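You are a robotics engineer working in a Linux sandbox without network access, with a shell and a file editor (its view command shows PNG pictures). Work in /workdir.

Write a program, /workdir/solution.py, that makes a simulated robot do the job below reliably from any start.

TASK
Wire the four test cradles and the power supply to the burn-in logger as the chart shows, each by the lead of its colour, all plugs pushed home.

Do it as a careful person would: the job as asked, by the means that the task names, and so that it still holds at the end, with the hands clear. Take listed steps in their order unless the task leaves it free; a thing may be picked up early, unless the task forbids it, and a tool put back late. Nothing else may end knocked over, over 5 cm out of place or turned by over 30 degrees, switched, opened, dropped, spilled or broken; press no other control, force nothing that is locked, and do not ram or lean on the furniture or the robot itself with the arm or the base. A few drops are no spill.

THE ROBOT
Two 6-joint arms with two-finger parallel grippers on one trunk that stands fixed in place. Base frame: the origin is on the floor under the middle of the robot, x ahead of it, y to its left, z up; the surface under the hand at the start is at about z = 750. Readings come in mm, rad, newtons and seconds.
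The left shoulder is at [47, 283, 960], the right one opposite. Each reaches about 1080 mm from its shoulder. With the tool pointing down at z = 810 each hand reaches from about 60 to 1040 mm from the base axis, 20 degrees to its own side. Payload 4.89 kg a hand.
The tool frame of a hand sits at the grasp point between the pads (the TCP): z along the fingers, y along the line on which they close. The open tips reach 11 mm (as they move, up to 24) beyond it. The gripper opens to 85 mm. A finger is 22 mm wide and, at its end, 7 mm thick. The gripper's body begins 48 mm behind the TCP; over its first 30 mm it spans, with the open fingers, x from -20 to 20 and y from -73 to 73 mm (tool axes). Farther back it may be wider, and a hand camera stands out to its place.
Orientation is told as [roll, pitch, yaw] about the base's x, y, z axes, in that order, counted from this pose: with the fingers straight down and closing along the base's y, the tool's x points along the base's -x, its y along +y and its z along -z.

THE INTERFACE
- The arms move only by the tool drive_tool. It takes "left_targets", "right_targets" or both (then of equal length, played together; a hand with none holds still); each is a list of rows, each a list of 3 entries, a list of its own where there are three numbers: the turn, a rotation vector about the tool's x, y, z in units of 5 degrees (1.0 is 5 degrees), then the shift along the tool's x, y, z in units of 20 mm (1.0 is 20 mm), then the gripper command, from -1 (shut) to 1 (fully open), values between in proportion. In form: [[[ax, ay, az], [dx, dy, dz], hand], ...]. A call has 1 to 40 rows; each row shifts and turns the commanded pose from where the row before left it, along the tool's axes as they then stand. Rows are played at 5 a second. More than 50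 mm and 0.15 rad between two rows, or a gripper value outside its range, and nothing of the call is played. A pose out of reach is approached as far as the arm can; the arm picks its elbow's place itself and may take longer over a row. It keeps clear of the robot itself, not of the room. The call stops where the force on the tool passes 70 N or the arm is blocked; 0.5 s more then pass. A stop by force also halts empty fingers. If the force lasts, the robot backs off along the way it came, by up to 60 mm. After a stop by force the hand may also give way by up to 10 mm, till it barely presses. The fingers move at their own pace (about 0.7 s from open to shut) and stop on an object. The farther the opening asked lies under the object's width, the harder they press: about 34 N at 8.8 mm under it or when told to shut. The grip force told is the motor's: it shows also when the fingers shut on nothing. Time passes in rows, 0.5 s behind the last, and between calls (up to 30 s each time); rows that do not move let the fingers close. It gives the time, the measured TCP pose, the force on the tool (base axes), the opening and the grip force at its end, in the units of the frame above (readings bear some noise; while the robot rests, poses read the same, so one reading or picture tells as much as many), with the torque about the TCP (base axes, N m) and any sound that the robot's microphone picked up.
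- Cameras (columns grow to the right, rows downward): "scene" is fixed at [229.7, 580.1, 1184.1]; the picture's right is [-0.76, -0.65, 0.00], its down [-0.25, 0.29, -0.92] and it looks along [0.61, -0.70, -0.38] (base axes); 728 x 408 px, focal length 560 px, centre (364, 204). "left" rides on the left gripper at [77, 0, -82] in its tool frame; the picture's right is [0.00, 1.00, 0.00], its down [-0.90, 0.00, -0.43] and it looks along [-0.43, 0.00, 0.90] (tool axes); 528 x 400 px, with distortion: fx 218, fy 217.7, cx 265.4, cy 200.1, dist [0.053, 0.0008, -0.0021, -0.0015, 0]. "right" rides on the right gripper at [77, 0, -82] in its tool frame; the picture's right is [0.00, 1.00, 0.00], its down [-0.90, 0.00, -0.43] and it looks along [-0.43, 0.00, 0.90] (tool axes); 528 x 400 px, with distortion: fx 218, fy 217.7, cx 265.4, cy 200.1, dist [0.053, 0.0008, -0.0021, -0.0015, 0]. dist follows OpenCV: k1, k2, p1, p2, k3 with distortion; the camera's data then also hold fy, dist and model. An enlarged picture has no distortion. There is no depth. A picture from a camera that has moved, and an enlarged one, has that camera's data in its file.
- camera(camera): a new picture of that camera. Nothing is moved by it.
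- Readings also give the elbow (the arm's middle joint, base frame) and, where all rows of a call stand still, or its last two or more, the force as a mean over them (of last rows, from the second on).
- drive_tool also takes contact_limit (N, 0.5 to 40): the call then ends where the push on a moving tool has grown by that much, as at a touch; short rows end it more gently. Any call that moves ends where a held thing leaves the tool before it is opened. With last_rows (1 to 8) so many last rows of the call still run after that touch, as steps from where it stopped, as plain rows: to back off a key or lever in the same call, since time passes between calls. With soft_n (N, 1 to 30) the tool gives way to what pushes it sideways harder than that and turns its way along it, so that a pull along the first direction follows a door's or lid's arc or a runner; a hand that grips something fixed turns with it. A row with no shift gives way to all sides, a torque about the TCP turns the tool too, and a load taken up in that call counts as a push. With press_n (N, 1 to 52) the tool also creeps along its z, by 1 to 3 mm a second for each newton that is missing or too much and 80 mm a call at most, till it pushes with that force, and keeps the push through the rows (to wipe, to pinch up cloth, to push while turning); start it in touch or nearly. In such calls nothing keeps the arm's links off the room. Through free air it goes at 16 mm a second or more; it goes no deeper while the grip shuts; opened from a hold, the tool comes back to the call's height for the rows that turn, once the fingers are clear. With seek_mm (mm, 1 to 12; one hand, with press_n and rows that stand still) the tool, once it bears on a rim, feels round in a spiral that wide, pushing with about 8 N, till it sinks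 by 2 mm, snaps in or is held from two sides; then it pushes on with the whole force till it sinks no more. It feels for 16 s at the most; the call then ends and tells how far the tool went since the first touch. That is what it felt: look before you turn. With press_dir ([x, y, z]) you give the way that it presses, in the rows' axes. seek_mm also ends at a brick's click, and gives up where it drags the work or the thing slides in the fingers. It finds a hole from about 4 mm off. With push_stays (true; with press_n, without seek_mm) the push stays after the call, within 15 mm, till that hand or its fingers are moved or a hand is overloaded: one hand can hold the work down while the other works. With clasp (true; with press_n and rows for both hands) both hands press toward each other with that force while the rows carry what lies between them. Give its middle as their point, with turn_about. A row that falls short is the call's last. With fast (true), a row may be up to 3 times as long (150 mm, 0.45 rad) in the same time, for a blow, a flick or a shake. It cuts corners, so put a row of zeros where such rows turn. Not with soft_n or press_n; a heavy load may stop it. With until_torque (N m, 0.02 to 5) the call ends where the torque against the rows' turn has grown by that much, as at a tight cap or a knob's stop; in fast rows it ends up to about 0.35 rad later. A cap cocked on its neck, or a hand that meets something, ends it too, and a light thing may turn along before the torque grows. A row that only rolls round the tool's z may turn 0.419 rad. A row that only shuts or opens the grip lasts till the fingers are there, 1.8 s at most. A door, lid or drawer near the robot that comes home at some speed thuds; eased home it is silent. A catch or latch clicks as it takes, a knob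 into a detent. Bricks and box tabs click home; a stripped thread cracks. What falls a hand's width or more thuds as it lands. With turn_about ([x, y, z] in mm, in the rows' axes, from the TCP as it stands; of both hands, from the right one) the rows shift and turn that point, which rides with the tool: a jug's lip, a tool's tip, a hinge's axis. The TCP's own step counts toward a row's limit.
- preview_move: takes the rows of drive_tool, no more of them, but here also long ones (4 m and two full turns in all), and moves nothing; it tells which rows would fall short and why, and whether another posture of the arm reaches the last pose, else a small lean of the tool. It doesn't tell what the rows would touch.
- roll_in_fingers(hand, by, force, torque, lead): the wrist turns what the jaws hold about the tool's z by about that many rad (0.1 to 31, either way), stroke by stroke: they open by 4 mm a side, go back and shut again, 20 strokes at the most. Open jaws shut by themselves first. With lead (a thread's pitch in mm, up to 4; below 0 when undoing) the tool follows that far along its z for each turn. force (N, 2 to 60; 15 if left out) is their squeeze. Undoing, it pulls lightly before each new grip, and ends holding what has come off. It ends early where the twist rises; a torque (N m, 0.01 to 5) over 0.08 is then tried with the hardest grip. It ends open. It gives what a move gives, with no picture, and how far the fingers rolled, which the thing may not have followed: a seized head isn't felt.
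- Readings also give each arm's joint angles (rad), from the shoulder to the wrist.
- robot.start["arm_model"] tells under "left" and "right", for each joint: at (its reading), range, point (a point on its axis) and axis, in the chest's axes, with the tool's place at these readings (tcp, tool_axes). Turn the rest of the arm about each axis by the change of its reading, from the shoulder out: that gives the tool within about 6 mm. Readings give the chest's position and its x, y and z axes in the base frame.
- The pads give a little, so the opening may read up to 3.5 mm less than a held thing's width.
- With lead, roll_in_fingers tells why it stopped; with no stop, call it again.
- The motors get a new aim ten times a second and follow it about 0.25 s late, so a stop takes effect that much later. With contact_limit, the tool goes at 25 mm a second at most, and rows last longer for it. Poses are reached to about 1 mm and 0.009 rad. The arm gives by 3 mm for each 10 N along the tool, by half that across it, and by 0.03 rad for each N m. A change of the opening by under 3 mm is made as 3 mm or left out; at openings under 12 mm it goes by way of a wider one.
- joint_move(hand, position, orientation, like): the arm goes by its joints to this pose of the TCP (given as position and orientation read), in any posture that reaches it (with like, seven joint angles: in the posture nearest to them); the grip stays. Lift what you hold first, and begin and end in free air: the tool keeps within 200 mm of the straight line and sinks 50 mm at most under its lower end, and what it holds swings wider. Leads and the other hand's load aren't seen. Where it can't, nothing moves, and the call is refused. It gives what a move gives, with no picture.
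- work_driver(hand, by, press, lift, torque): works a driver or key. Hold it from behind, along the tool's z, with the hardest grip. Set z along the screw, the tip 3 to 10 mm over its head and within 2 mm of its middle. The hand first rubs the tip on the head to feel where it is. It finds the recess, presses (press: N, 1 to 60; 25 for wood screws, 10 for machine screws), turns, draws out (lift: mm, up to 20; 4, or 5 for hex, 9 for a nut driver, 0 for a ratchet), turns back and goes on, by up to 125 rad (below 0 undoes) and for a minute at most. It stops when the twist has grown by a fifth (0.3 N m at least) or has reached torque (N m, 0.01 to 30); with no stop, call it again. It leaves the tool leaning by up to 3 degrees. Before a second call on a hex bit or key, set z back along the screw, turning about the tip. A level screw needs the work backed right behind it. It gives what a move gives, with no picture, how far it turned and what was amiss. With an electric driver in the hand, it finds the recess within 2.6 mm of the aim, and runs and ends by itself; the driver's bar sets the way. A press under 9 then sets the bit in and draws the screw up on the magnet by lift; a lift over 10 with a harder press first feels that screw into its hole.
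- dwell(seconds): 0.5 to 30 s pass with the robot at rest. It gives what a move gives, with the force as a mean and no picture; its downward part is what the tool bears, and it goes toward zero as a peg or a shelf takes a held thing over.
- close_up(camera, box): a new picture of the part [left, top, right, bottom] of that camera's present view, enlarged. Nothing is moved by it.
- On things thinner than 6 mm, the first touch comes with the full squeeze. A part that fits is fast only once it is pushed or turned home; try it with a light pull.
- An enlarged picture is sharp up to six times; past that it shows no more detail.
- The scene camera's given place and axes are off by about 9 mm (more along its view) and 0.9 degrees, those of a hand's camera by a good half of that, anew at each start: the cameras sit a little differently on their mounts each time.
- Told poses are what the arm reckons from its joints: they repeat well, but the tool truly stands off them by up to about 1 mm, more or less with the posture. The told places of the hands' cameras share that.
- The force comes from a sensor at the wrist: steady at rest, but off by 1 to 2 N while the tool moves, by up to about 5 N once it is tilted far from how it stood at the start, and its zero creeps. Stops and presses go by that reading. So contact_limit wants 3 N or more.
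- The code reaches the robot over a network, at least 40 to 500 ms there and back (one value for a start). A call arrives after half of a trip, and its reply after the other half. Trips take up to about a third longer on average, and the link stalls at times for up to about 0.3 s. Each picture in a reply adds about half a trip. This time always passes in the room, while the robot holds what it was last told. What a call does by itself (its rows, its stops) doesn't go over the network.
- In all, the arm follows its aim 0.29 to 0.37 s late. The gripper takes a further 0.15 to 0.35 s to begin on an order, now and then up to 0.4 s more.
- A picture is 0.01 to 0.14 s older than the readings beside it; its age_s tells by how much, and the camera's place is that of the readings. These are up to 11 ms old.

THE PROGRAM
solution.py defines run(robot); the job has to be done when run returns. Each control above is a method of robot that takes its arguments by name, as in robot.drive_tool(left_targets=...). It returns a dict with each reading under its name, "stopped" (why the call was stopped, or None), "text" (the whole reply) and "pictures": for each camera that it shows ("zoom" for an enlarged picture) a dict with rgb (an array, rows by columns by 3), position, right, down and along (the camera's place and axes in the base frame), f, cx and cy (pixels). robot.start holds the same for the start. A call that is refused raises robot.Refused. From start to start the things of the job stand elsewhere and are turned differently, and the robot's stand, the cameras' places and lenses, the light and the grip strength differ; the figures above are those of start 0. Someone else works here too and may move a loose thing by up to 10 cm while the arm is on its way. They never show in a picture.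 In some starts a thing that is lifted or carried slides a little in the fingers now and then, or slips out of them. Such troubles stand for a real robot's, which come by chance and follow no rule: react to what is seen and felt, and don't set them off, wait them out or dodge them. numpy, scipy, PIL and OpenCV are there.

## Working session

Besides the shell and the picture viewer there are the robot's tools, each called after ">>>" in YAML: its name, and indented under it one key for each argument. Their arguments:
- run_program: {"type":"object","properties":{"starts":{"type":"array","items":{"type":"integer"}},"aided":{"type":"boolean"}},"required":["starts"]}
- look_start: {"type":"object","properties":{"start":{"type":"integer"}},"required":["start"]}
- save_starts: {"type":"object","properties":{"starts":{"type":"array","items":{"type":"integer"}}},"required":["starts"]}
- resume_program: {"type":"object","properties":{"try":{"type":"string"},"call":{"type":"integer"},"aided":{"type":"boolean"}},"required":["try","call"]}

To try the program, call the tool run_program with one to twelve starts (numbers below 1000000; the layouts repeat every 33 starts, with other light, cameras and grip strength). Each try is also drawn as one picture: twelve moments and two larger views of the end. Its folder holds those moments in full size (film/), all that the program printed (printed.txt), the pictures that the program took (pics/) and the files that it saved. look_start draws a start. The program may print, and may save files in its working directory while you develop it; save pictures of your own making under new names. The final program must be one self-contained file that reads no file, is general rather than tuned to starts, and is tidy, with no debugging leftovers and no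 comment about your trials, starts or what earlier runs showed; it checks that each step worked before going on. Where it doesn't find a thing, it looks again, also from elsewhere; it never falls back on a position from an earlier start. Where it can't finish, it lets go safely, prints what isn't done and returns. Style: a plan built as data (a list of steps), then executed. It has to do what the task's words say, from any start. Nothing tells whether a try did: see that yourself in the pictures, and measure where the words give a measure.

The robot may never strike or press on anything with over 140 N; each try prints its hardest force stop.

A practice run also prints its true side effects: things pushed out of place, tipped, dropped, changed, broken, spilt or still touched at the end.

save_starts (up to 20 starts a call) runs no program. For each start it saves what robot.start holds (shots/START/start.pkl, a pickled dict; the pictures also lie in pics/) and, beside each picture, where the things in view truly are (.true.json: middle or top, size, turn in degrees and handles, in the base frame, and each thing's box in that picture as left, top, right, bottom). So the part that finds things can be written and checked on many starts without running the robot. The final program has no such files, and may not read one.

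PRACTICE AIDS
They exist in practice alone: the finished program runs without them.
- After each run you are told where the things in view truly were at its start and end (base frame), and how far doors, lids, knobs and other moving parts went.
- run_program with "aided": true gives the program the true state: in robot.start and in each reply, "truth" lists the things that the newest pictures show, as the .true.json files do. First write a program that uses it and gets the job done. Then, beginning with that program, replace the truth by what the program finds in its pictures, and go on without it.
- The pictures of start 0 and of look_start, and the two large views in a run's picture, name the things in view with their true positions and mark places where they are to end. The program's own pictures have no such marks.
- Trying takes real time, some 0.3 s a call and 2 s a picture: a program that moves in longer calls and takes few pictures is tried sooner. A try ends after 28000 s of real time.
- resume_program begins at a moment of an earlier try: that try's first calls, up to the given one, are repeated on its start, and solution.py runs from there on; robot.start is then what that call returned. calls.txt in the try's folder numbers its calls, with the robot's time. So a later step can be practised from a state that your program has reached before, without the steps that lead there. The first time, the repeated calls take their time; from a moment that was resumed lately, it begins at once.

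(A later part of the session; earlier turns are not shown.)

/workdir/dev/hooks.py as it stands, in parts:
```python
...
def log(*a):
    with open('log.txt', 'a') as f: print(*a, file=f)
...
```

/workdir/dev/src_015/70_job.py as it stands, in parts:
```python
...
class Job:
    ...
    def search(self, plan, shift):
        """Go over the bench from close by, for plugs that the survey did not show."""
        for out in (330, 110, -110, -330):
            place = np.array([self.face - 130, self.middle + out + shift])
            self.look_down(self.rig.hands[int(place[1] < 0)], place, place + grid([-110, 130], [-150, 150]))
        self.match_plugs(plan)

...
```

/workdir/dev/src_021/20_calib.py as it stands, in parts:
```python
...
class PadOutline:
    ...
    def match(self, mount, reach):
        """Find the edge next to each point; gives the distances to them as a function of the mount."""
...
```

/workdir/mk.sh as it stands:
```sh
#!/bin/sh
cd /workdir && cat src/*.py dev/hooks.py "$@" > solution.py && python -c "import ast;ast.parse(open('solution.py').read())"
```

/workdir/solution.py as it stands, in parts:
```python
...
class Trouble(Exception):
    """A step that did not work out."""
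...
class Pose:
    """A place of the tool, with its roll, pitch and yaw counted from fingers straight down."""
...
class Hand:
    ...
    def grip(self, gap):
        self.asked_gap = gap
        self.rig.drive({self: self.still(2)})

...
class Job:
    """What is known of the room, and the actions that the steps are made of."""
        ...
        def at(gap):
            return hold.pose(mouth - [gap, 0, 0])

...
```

View /workdir/runs/022_start230/film.png

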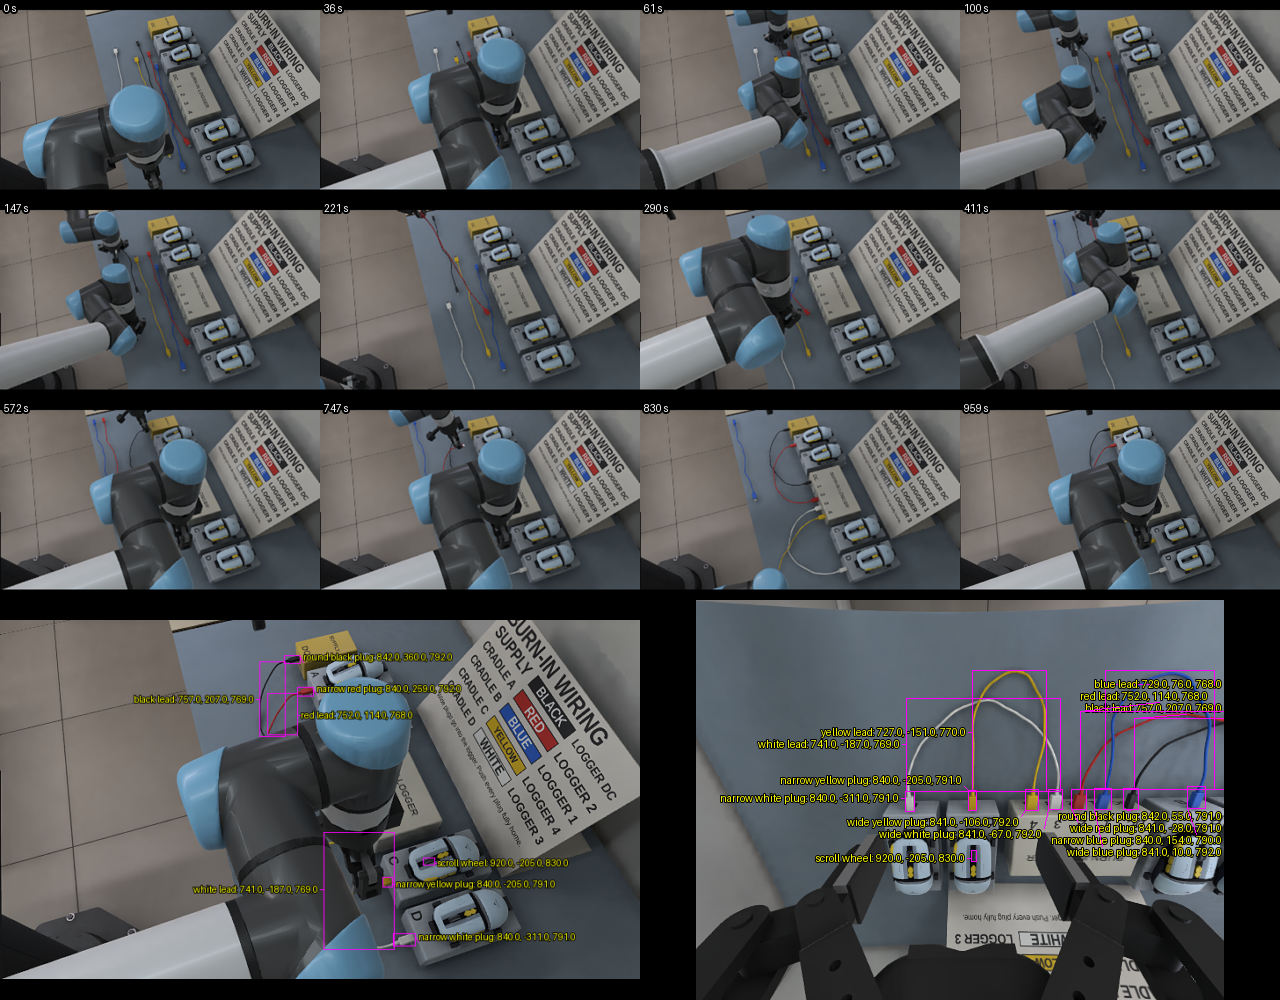

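```bash
cd /workdir; cat blk.sh; ./blk.sh 022 220 116 230; echo; ./blk.sh 022 230 50 230; echo; ./blk.sh 022 233 50 230
```

```text
#!/bin/sh
# blk.sh RUN start call [width] : the log of one attempt
awk -v n="=== #$3 " 'index($0,n)==1{p=1;print;next} /^=== /{p=0} p' runs/$1_start$2/log.txt | grep -v -E "pic p|> survey" | sed -E 's/ +/ /g; s/\[ /[/g; s/contact_limit/cl/; s/the tool //g' | sed -E "s/.stops so far[^]]*//" | cut -c1-${4:-170}
=== #116 t=241 real=330 step red lay y=253 depth 190
 #117 248.0 l 5 [872.5, 142.5, 889.9] [-0.1 0. 0.1] F [0.7, 0.3, 0.1] gap 84.6 0.0 
 #117 248.0 r 5 [878.3, -303.5, 886.4] [0. 0. -0.2] F [0.2, 0.4, 0.2] gap 85.0 0.0 
> close n-red(821,150,90|0.88)
> close w-red(817,-320,-90|0.92)
> best (0.4s) left shift w13 open19.5 [814. 135.8 777.4] [-13. 0. 90.] h0 cost 15.6
> best (0.4s) right shift w17 open21.5 [811.2 -305. 777.6] [13. 0. -90.] h0 cost 17.2
> grip left shift w13 open19.5 [814. 135.8 777.4] [-13. 0. 90.] h0 cost 15.6
> grip right shift w17 open21.5 [811.2 -305. 777.6] [13. 0. -90.] h0 cost 17.2
 #120 254.0 l 15 [814.0, 136.4, 832.5] [-12.7 0.1 89.2] F [0.8, 0.3, 0.8] gap 19.1 0.0 
 #120 254.0 r 15 [811.4, -305.2, 832.5] [13.1 0.1 -89.8] F [-0.2, 0.7, -0.1] gap 21.4 0.0 
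 #121 256.9 l 2 [813.4, 135.9, 783.1] [-13.1 -0.2 89.7] F [1.1, 0.5, 0.3] gap 19.1 0.2 {'cl': 6.0} 
 #122 258.6 l 4 [813.7, 135.9, 777.3] [-13.1 -0.1 89.7] F [0.6, 0.5, 1.6] gap 19.1 0.1 {'cl': 6.0} 
 #123 260.3 l 2 [813.6, 136.0, 776.9] [-13.1 -0.1 89.7] F [1.0, 0.8, 2.0] gap 15.2 0.1 
 #124 262.4 l 6 [799.7, 135.9, 775.8] [-6.6 0. 89.4] F [2.6, 1.1, 2.2] gap 15.2 0.0 {'cl': 15} 
 #125 264.1 l 2 [799.5, 135.7, 776.1] [-6.5 0. 89.4] F [0.2, -0.3, 0.9] gap 13.7 33.7 
> took 13.7 [-14.7 0. 21.7]
 #126 267.0 r 2 [811.0, -305.3, 783.9] [13.2 0.1 -89.8] F [-0.6, 0.5, -0.1] gap 21.4 0.1 {'cl': 6.0} 
 #127 268.7 r 4 [811.0, -305.3, 776.8] [12.7 -0.1 -90.3] F [-0.5, 0.1, 2.4] gap 21.4 0.1 {'cl': 6.0} 
 #128 270.0 r 2 [810.6, -305.2, 776.5] [12.6 0. -90.3] F [-1.4, 0.5, 2.2] gap 18.7 0.3 
 #129 272.1 r 6 [797.2, -305.3, 775.4] [6.5 -0.3 -89.9] F [1.5, 0.1, 2.1] gap 18.3 0.2 {'cl': 15} 
 #130 273.9 r 2 [796.9, -305.2, 775.3] [6.4 -0.3 -89.9] F [-0.7, 0.8, 2.7] gap 17.6 34.0 
> took 17.6 [-14.2 0. 21.8]
 #131 277.9 l 2 [799.1, 135.9, 851.9] [-6.6 0. 89.4] F [0.9, 0.3, -0.4] gap 0.0 26.7 {'cl': 6.0} stopped in row 2 (left hand): the held thing left the tool; the commanded p ['heard: thud']
 #131 277.9 r 2 [796.7, -305.2, 851.9] [6.5 -0.3 -89.9] F [-0.2, 0.2, -0.6] gap 17.6 33.8 {'cl': 6.0} stopped in row 2 (left hand): the held thing left the tool; the commanded p ['heard: thud']
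!!! do: the plug slipped out
 #132 280.5 r 1 [755.2, -304.8, 851.6] [6.5 -0.3 -89.9] F [-0.2, 0.6, -0.4] gap 17.6 33.6 {'cl': 6.0} 
 #133 285.2 r 19 [755.6, -305.7, 779.0] [6.5 -0.3 -89.9] F [-0.4, 0.5, -0.1] gap 17.6 34.3 {'cl': 6.0} 
 #134 286.9 l 2 [799.2, 136.0, 851.7] [-6.6 0. 89.3] F [1.1, 0.3, -0.6] gap 5.9 0.0 
 #134 286.9 r 2 [755.6, -305.7, 779.0] [6.5 -0.3 -89.9] F [-0.3, 0.4, -0.2] gap 24.2 0.0 
 #135 288.9 l 1 [799.2, 136.0, 877.0] [-6.6 0. 89.4] F [0.9, 0.1, -0.1] gap 5.9 0.1 {'cl': 8} 
 #135 288.9 r 1 [755.8, -305.6, 804.3] [6.5 -0.3 -89.9] F [-0.5, 0.2, -0.4] gap 24.2 0.0 {'cl': 8} 
 #136 290.2 l 2 [795.3, 135.7, 946.2] [-6.6 0. 89.4] F [0.6, 0.3, -1.1] gap 5.9 0.0 
 #136 290.2 r 2 [755.5, -305.4, 874.6] [6.5 -0.3 -89.9] F [0.0, 0.1, -1.0] gap 24.2 0.0 
 #137 293.7 l 13 [758.0, 230.7, 1035.6] [-0.1 0. -0.3] F [0.5, 0.4, -0.2] gap 84.6 0.1 
 #137 293.7 r 13 [768.0, -272.9, 1030.8] [0.2 0.1 0. ] F [-0.3, 0.1, -0.7] gap 85.0 0.1 
> make_plan red>L190 | 

=== #50 t=90 real=116 step white lay y=-202 depth 190
 #51 94.9 l 5 [722.2, 310.4, 888.6] [0. 0.2 0.1] F [-0.2, -0.1, 0.1] gap 85.2 0.0 
 #51 94.9 r 5 [685.4, -130.3, 886.0] [-0.2 0. -0.2] F [0.0, -0.5, 0.5] gap 85.2 0.2 
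> close w-white(677,325,84|0.96)
> close n-white(635,-143,-95|0.97)
> best (0.2s) left shift w17 open26.0 [675.3 304.1 776.3] [0. -15. 85.] h0 cost 8.0
> best (0.2s) right shift w13 open22.0 [636.7 -122. 776.3] [0. -15. -95.] h0 cost 8.0
> grip left shift w17 open26.0 [675.3 304.1 776.3] [0. -15. 85.] h0 cost 8.0
> grip right shift w13 open22.0 [636.7 -122. 776.3] [0. -15. -95.] h0 cost 8.0
 #54 100.3 l 15 [676.1, 303.9, 795.7] [0. -15.1 84.5] F [0.0, 0.3, 0.2] gap 26.4 0.1 
 #54 100.3 r 15 [637.0, -121.9, 796.7] [-0.2 -15.3 -94.8] F [0.1, 0.1, 0.0] gap 22.3 0.1 
 #55 101.8 l 1 [675.1, 304.3, 782.2] [0. -15.1 84.4] F [-0.3, 0.2, 0.6] gap 26.4 0.1 {'cl': 6.0} 
 #56 104.4 l 4 [675.5, 304.4, 775.9] [0. -15.1 84.4] F [-0.4, 0.1, 3.3] gap 26.4 0.0 {'cl': 6.0} 
 #57 106.5 l 2 [675.2, 304.2, 776.3] [0. -15.1 84.4] F [-1.0, 0.1, 3.3] gap 16.8 34.8 
> took 16.8 [-14.1 0. 26.8]
 #58 108.0 r 1 [636.8, -121.9, 782.9] [-0.1 -15.3 -94.7] F [-0.8, 0.1, 0.4] gap 22.3 0.1 {'cl': 6.0} 
 #59 109.8 r 4 [636.7, -121.9, 775.8] [0. -14.8 -94.8] F [-0.2, 0.3, 0.0] gap 22.3 0.0 {'cl': 6.0} 
 #60 111.5 r 2 [636.6, -121.9, 775.9] [0. -14.8 -95.3] F [-0.4, 0.5, 0.1] gap 12.8 35.1 
> took 12.8 [-14.7 0. 26. ]
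 #61 114.2 l 2 [675.1, 304.6, 825.3] [-0.1 -15.1 84.4] F [-0.1, 0.1, -0.1] gap 0.0 28.8 {'cl': 6.0} stopped in row 2 (left hand): the held thing left the tool; the commanded p 
 #61 114.2 r 2 [636.2, -122.5, 826.1] [0. -14.8 -95.3] F [-0.2, 0.2, 0.1] gap 12.8 34.8 {'cl': 6.0} stopped in row 2 (left hand): the held thing left the tool; the commanded p 
!!! do: the plug slipped out
 #62 115.4 r 1 [636.2, -122.5, 826.1] [0. -14.8 -95.3] F [-0.2, 0.1, 0.1] gap 12.8 34.5 {'cl': 6.0} 
 #63 118.7 r 12 [636.4, -122.8, 777.8] [0. -14.8 -95.3] F [-0.5, 0.1, 0.4] gap 12.8 34.5 {'cl': 6.0} 
 #64 121.3 l 2 [675.1, 304.6, 825.6] [0. -15.1 84.4] F [-0.2, 0.2, 0.0] gap 6.0 0.0 
 #64 121.3 r 2 [636.4, -122.8, 777.8] [0. -14.8 -95.3] F [-0.5, 0.3, 0.5] gap 18.8 0.0 
 #65 123.2 l 1 [674.8, 304.5, 850.5] [-0.1 -15.1 84.4] F [-0.3, -0.3, 0.1] gap 6.0 0.0 {'cl': 8} 
 #65 123.2 r 1 [636.1, -122.8, 802.8] [0. -14.8 -95.3] F [0.0, -0.1, 0.4] gap 18.8 0.0 {'cl': 8} 
 #66 124.5 l 2 [674.5, 304.7, 920.3] [-0.1 -15. 84.4] F [-0.2, 0.3, -0.2] gap 6.0 0.1 
 #66 124.5 r 2 [635.9, -123.0, 873.0] [0. -14.7 -95.3] F [-1.0, 0.5, 0.8] gap 18.8 0.1 
 #67 128.1 l 13 [751.8, 271.5, 1033.9] [-0.1 0.1 0. ] F [0.0, 0.1, -0.1] gap 85.2 0.1 
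 #67 128.1 r 13 [754.7, -225.9, 1030.9] [-0.2 -0.1 0.2] F [-0.4, 0.1, 0.5] gap 85.2 0.1 
> make_plan white>R190 red>L190 blue>L236 yellow>R236 | red/blue 3.6

=== #50 t=66 real=87 step white lay y=-251 depth 190
 #51 69.3 l 4 [740.9, 188.2, 892.3] [-0.1 0.1 -0.3] F [-0.2, 0.0, 0.8] gap 85.1 0.1 
 #51 69.3 r 4 [702.7, -258.3, 897.5] [-0.2 -0.2 -0.1] F [0.1, -0.2, 0.4] gap 85.1 0.0 
> close w-white(692,201,84|0.94)
> close n-white(648,-266,-96|0.98)
> best (0.2s) left shift w17 open26.0 [690.5 180.5 776.3] [0. -15. 85.] h0 cost 8.0
> best (0.2s) right shift w13 open22.0 [649.5 -245.4 776.3] [0. -15. -96.] h0 cost 8.0
> grip left shift w17 open26.0 [690.5 180.5 776.3] [0. -15. 85.] h0 cost 8.0
> grip right shift w13 open22.0 [649.5 -245.4 776.3] [0. -15. -96.] h0 cost 8.0
 #54 73.8 l 15 [690.8, 180.5, 796.4] [0.1 -15. 84.3] F [-0.2, 0.3, 1.1] gap 26.4 0.0 
 #54 73.8 r 15 [649.7, -245.8, 796.1] [-0.4 -15. -95.3] F [-0.7, -0.4, 0.8] gap 22.0 0.0 
 #55 75.0 l 1 [690.6, 180.6, 781.8] [0.1 -15. 84.2] F [-0.3, 0.4, 0.7] gap 26.4 0.0 {'cl': 6.0} 
 #56 76.5 l 4 [690.9, 180.3, 775.7] [0.1 -15. 84.7] F [-0.1, 0.1, 1.0] gap 26.4 0.0 {'cl': 6.0} 
 #57 78.0 l 2 [691.1, 180.1, 776.1] [0. -14.9 84.7] F [-0.2, -0.3, 4.4] gap 17.2 31.6 
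> took 17.2 [-14.8 0. 26.3]
 #58 79.3 r 1 [649.6, -245.6, 782.1] [-0.3 -15. -95.3] F [-0.6, -0.8, 1.3] gap 22.0 0.1 {'cl': 6.0} 
 #59 80.8 r 4 [649.6, -245.8, 776.3] [0.4 -15.1 -95.5] F [-0.4, -0.9, 1.6] gap 22.0 0.1 {'cl': 6.0} 
 #60 82.5 r 2 [649.2, -245.4, 776.7] [0.3 -15.1 -95.4] F [-1.4, -1.3, 3.5] gap 12.8 31.7 
> took 12.8 [-14.3 0. 26.9]
 #61 84.5 l 2 [690.0, 181.3, 812.6] [0.1 -15. 84.7] F [-0.2, -0.2, 0.7] gap 17.2 32.0 {'cl': 6.0} stopped in row 1 (right hand): the held thing left the tool; the commanded 
 #61 84.5 r 2 [648.7, -245.4, 813.0] [0.4 -15.1 -95.5] F [-0.3, -0.9, 0.3] gap 0.0 24.7 {'cl': 6.0} stopped in row 1 (right hand): the held thing left the tool; the commanded 
!!! do: the plug slipped out
 #62 85.4 l 1 [690.1, 181.3, 812.4] [0.1 -15. 84.7] F [-0.2, -0.2, 0.3] gap 16.7 32.0 {'cl': 6.0} 
 #63 87.9 l 9 [690.4, 181.2, 778.0] [0.1 -15. 84.7] F [0.5, 0.5, 0.8] gap 16.7 32.0 {'cl': 6.0} 
 #64 89.3 l 2 [689.7, 181.1, 777.9] [0.1 -15. 84.7] F [0.5, 0.6, 0.3] gap 22.9 0.0 
 #64 89.3 r 2 [648.8, -245.5, 812.8] [0.4 -15.1 -95.5] F [-0.3, -0.8, 0.1] gap 5.9 0.1 
 #65 91.1 l 1 [689.8, 181.0, 802.5] [0.1 -15. 84.7] F [-0.1, 0.6, 0.2] gap 22.9 0.1 {'cl': 8} 
 #65 91.1 r 1 [648.9, -245.5, 837.9] [0.4 -15.1 -95.5] F [-0.8, -0.8, 0.4] gap 5.9 0.1 {'cl': 8} 
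 #66 92.2 l 2 [689.6, 180.9, 872.9] [0. -14.9 84.7] F [-0.5, 0.3, 0.0] gap 22.9 0.0 
 #66 92.2 r 2 [648.6, -245.3, 908.0] [0.4 -15.1 -95.5] F [-0.7, -0.9, 0.2] gap 5.9 0.0 
 #67 95.5 l 13 [755.8, 225.5, 1037.6] [-0.1 0.1 -0.1] F [0.2, -0.7, 0.0] gap 85.1 0.0 
 #67 95.5 r 13 [759.0, -279.6, 1042.8] [0.1 0.1 0.1] F [0.3, -0.1, -0.3] gap 85.1 0.0 
> make_plan white>R190 black>L140 red>L190 blue>L236 | black/blue 9.3
```

```bash
cd /workdir; cat > dev/mv.py <<'EOF'
import sys,re,glob,math
# plugs that changed place between two surveys although the step was about another lead; and close looks that differ from the survey
for run in sorted(sum((glob.glob(a) for a in sys.argv[1:]),[])):
    prev=None; who=None; out=[]
    for l in open(run+'/log.txt'):
        m=re.match(r'=== #(\d+) .* step (\w+) ',l)
        if m: n,who=m[1],m[2]
        if l.startswith('> close') and prev:
            m=re.search(r'(\w)-(\w+)\((-?\d+),(-?\d+)',l)
            d=min([math.hypot(int(m[3])-x,int(m[4])-y) for k,c,x,y in prev if c==m[2]] or [0])
            if d>7: out.append('#%s close %s%s %.0f'%(n,m[2],m[1],d))
        if l.startswith('> survey'):
            cur=[(k,c,int(x),int(y)) for k,c,x,y in re.findall(r'(\w)-(\w+)\((-?\d+),(-?\d+)',l)]
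            if prev:
                for k,c,x,y in cur:
                    if c==who: continue
                    d=min([math.hypot(x-a,y-b) for kk,cc,a,b in prev if cc==c] or [0])
                    if d>15: out.append('#%s(%s) %s%s %.0f'%(n,who,c,k,d))
            prev=cur
    print(run[5:],'; '.join(out))
EOF
python dev/mv.py 'runs/022_*'; cat runs/022_start220/printed.txt; ls runs/022_start220 | grep -v "^[mp][0-9]"
```

```text
022_start218 
022_start220 
022_start222 
022_start223 
022_start225 
022_start226 
022_start227 
022_start228 
022_start230 
022_start231 
022_start233 
022_start236 
calls.txt
film
film.png
log.txt
pics
printed.txt
solution.py
```

```bash
cd /workdir; cat > dev/drop.py <<'EOF'

# ===== development only: let go of the plug on purpose now and then, to exercise the recovery =====
import random
_carry = Job.carry
RNG = []
def carry(self, *stages):
    if not RNG: RNG.append(random.Random(int(abs(self.rig.robot.start['pictures']['scene']['rgb'].astype(int).sum()))))
    rng = RNG[0]
    if len(stages) < 2 or rng.random() > 0.22: return _carry(self, *stages)
    k = rng.randrange(min(len(stages), 4)); k = min(k, len(stages) - 1 - (len(stages) > 3))
    _carry(self, *stages[:k])if k else None
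    share = rng.uniform(0.5, 1.0)
    _carry(self, {h: Pose(h.aim.at + share * (p.at - h.aim.at), *(h.aim.angles + share * (p.angles - h.aim.angles))) for h, p in stages[k].items()})
    hand = rng.choice(sorted(stages[0], key=lambda h: h.name))
    log('> INJECT drop', hand.name, 'stage', k, 'of', len(stages), hand.aim.at.round(0))
    hand.grip(hand.gap + 14); hand.grip(0.0)
    if hand.gap > 3: return _carry(self, *stages[k:])
    raise Trouble("the plug slipped out")
Job.carry = carry
EOF
./mk.sh dev/drop.py; wc -l solution.py
```

```text
1797 solution.py
```

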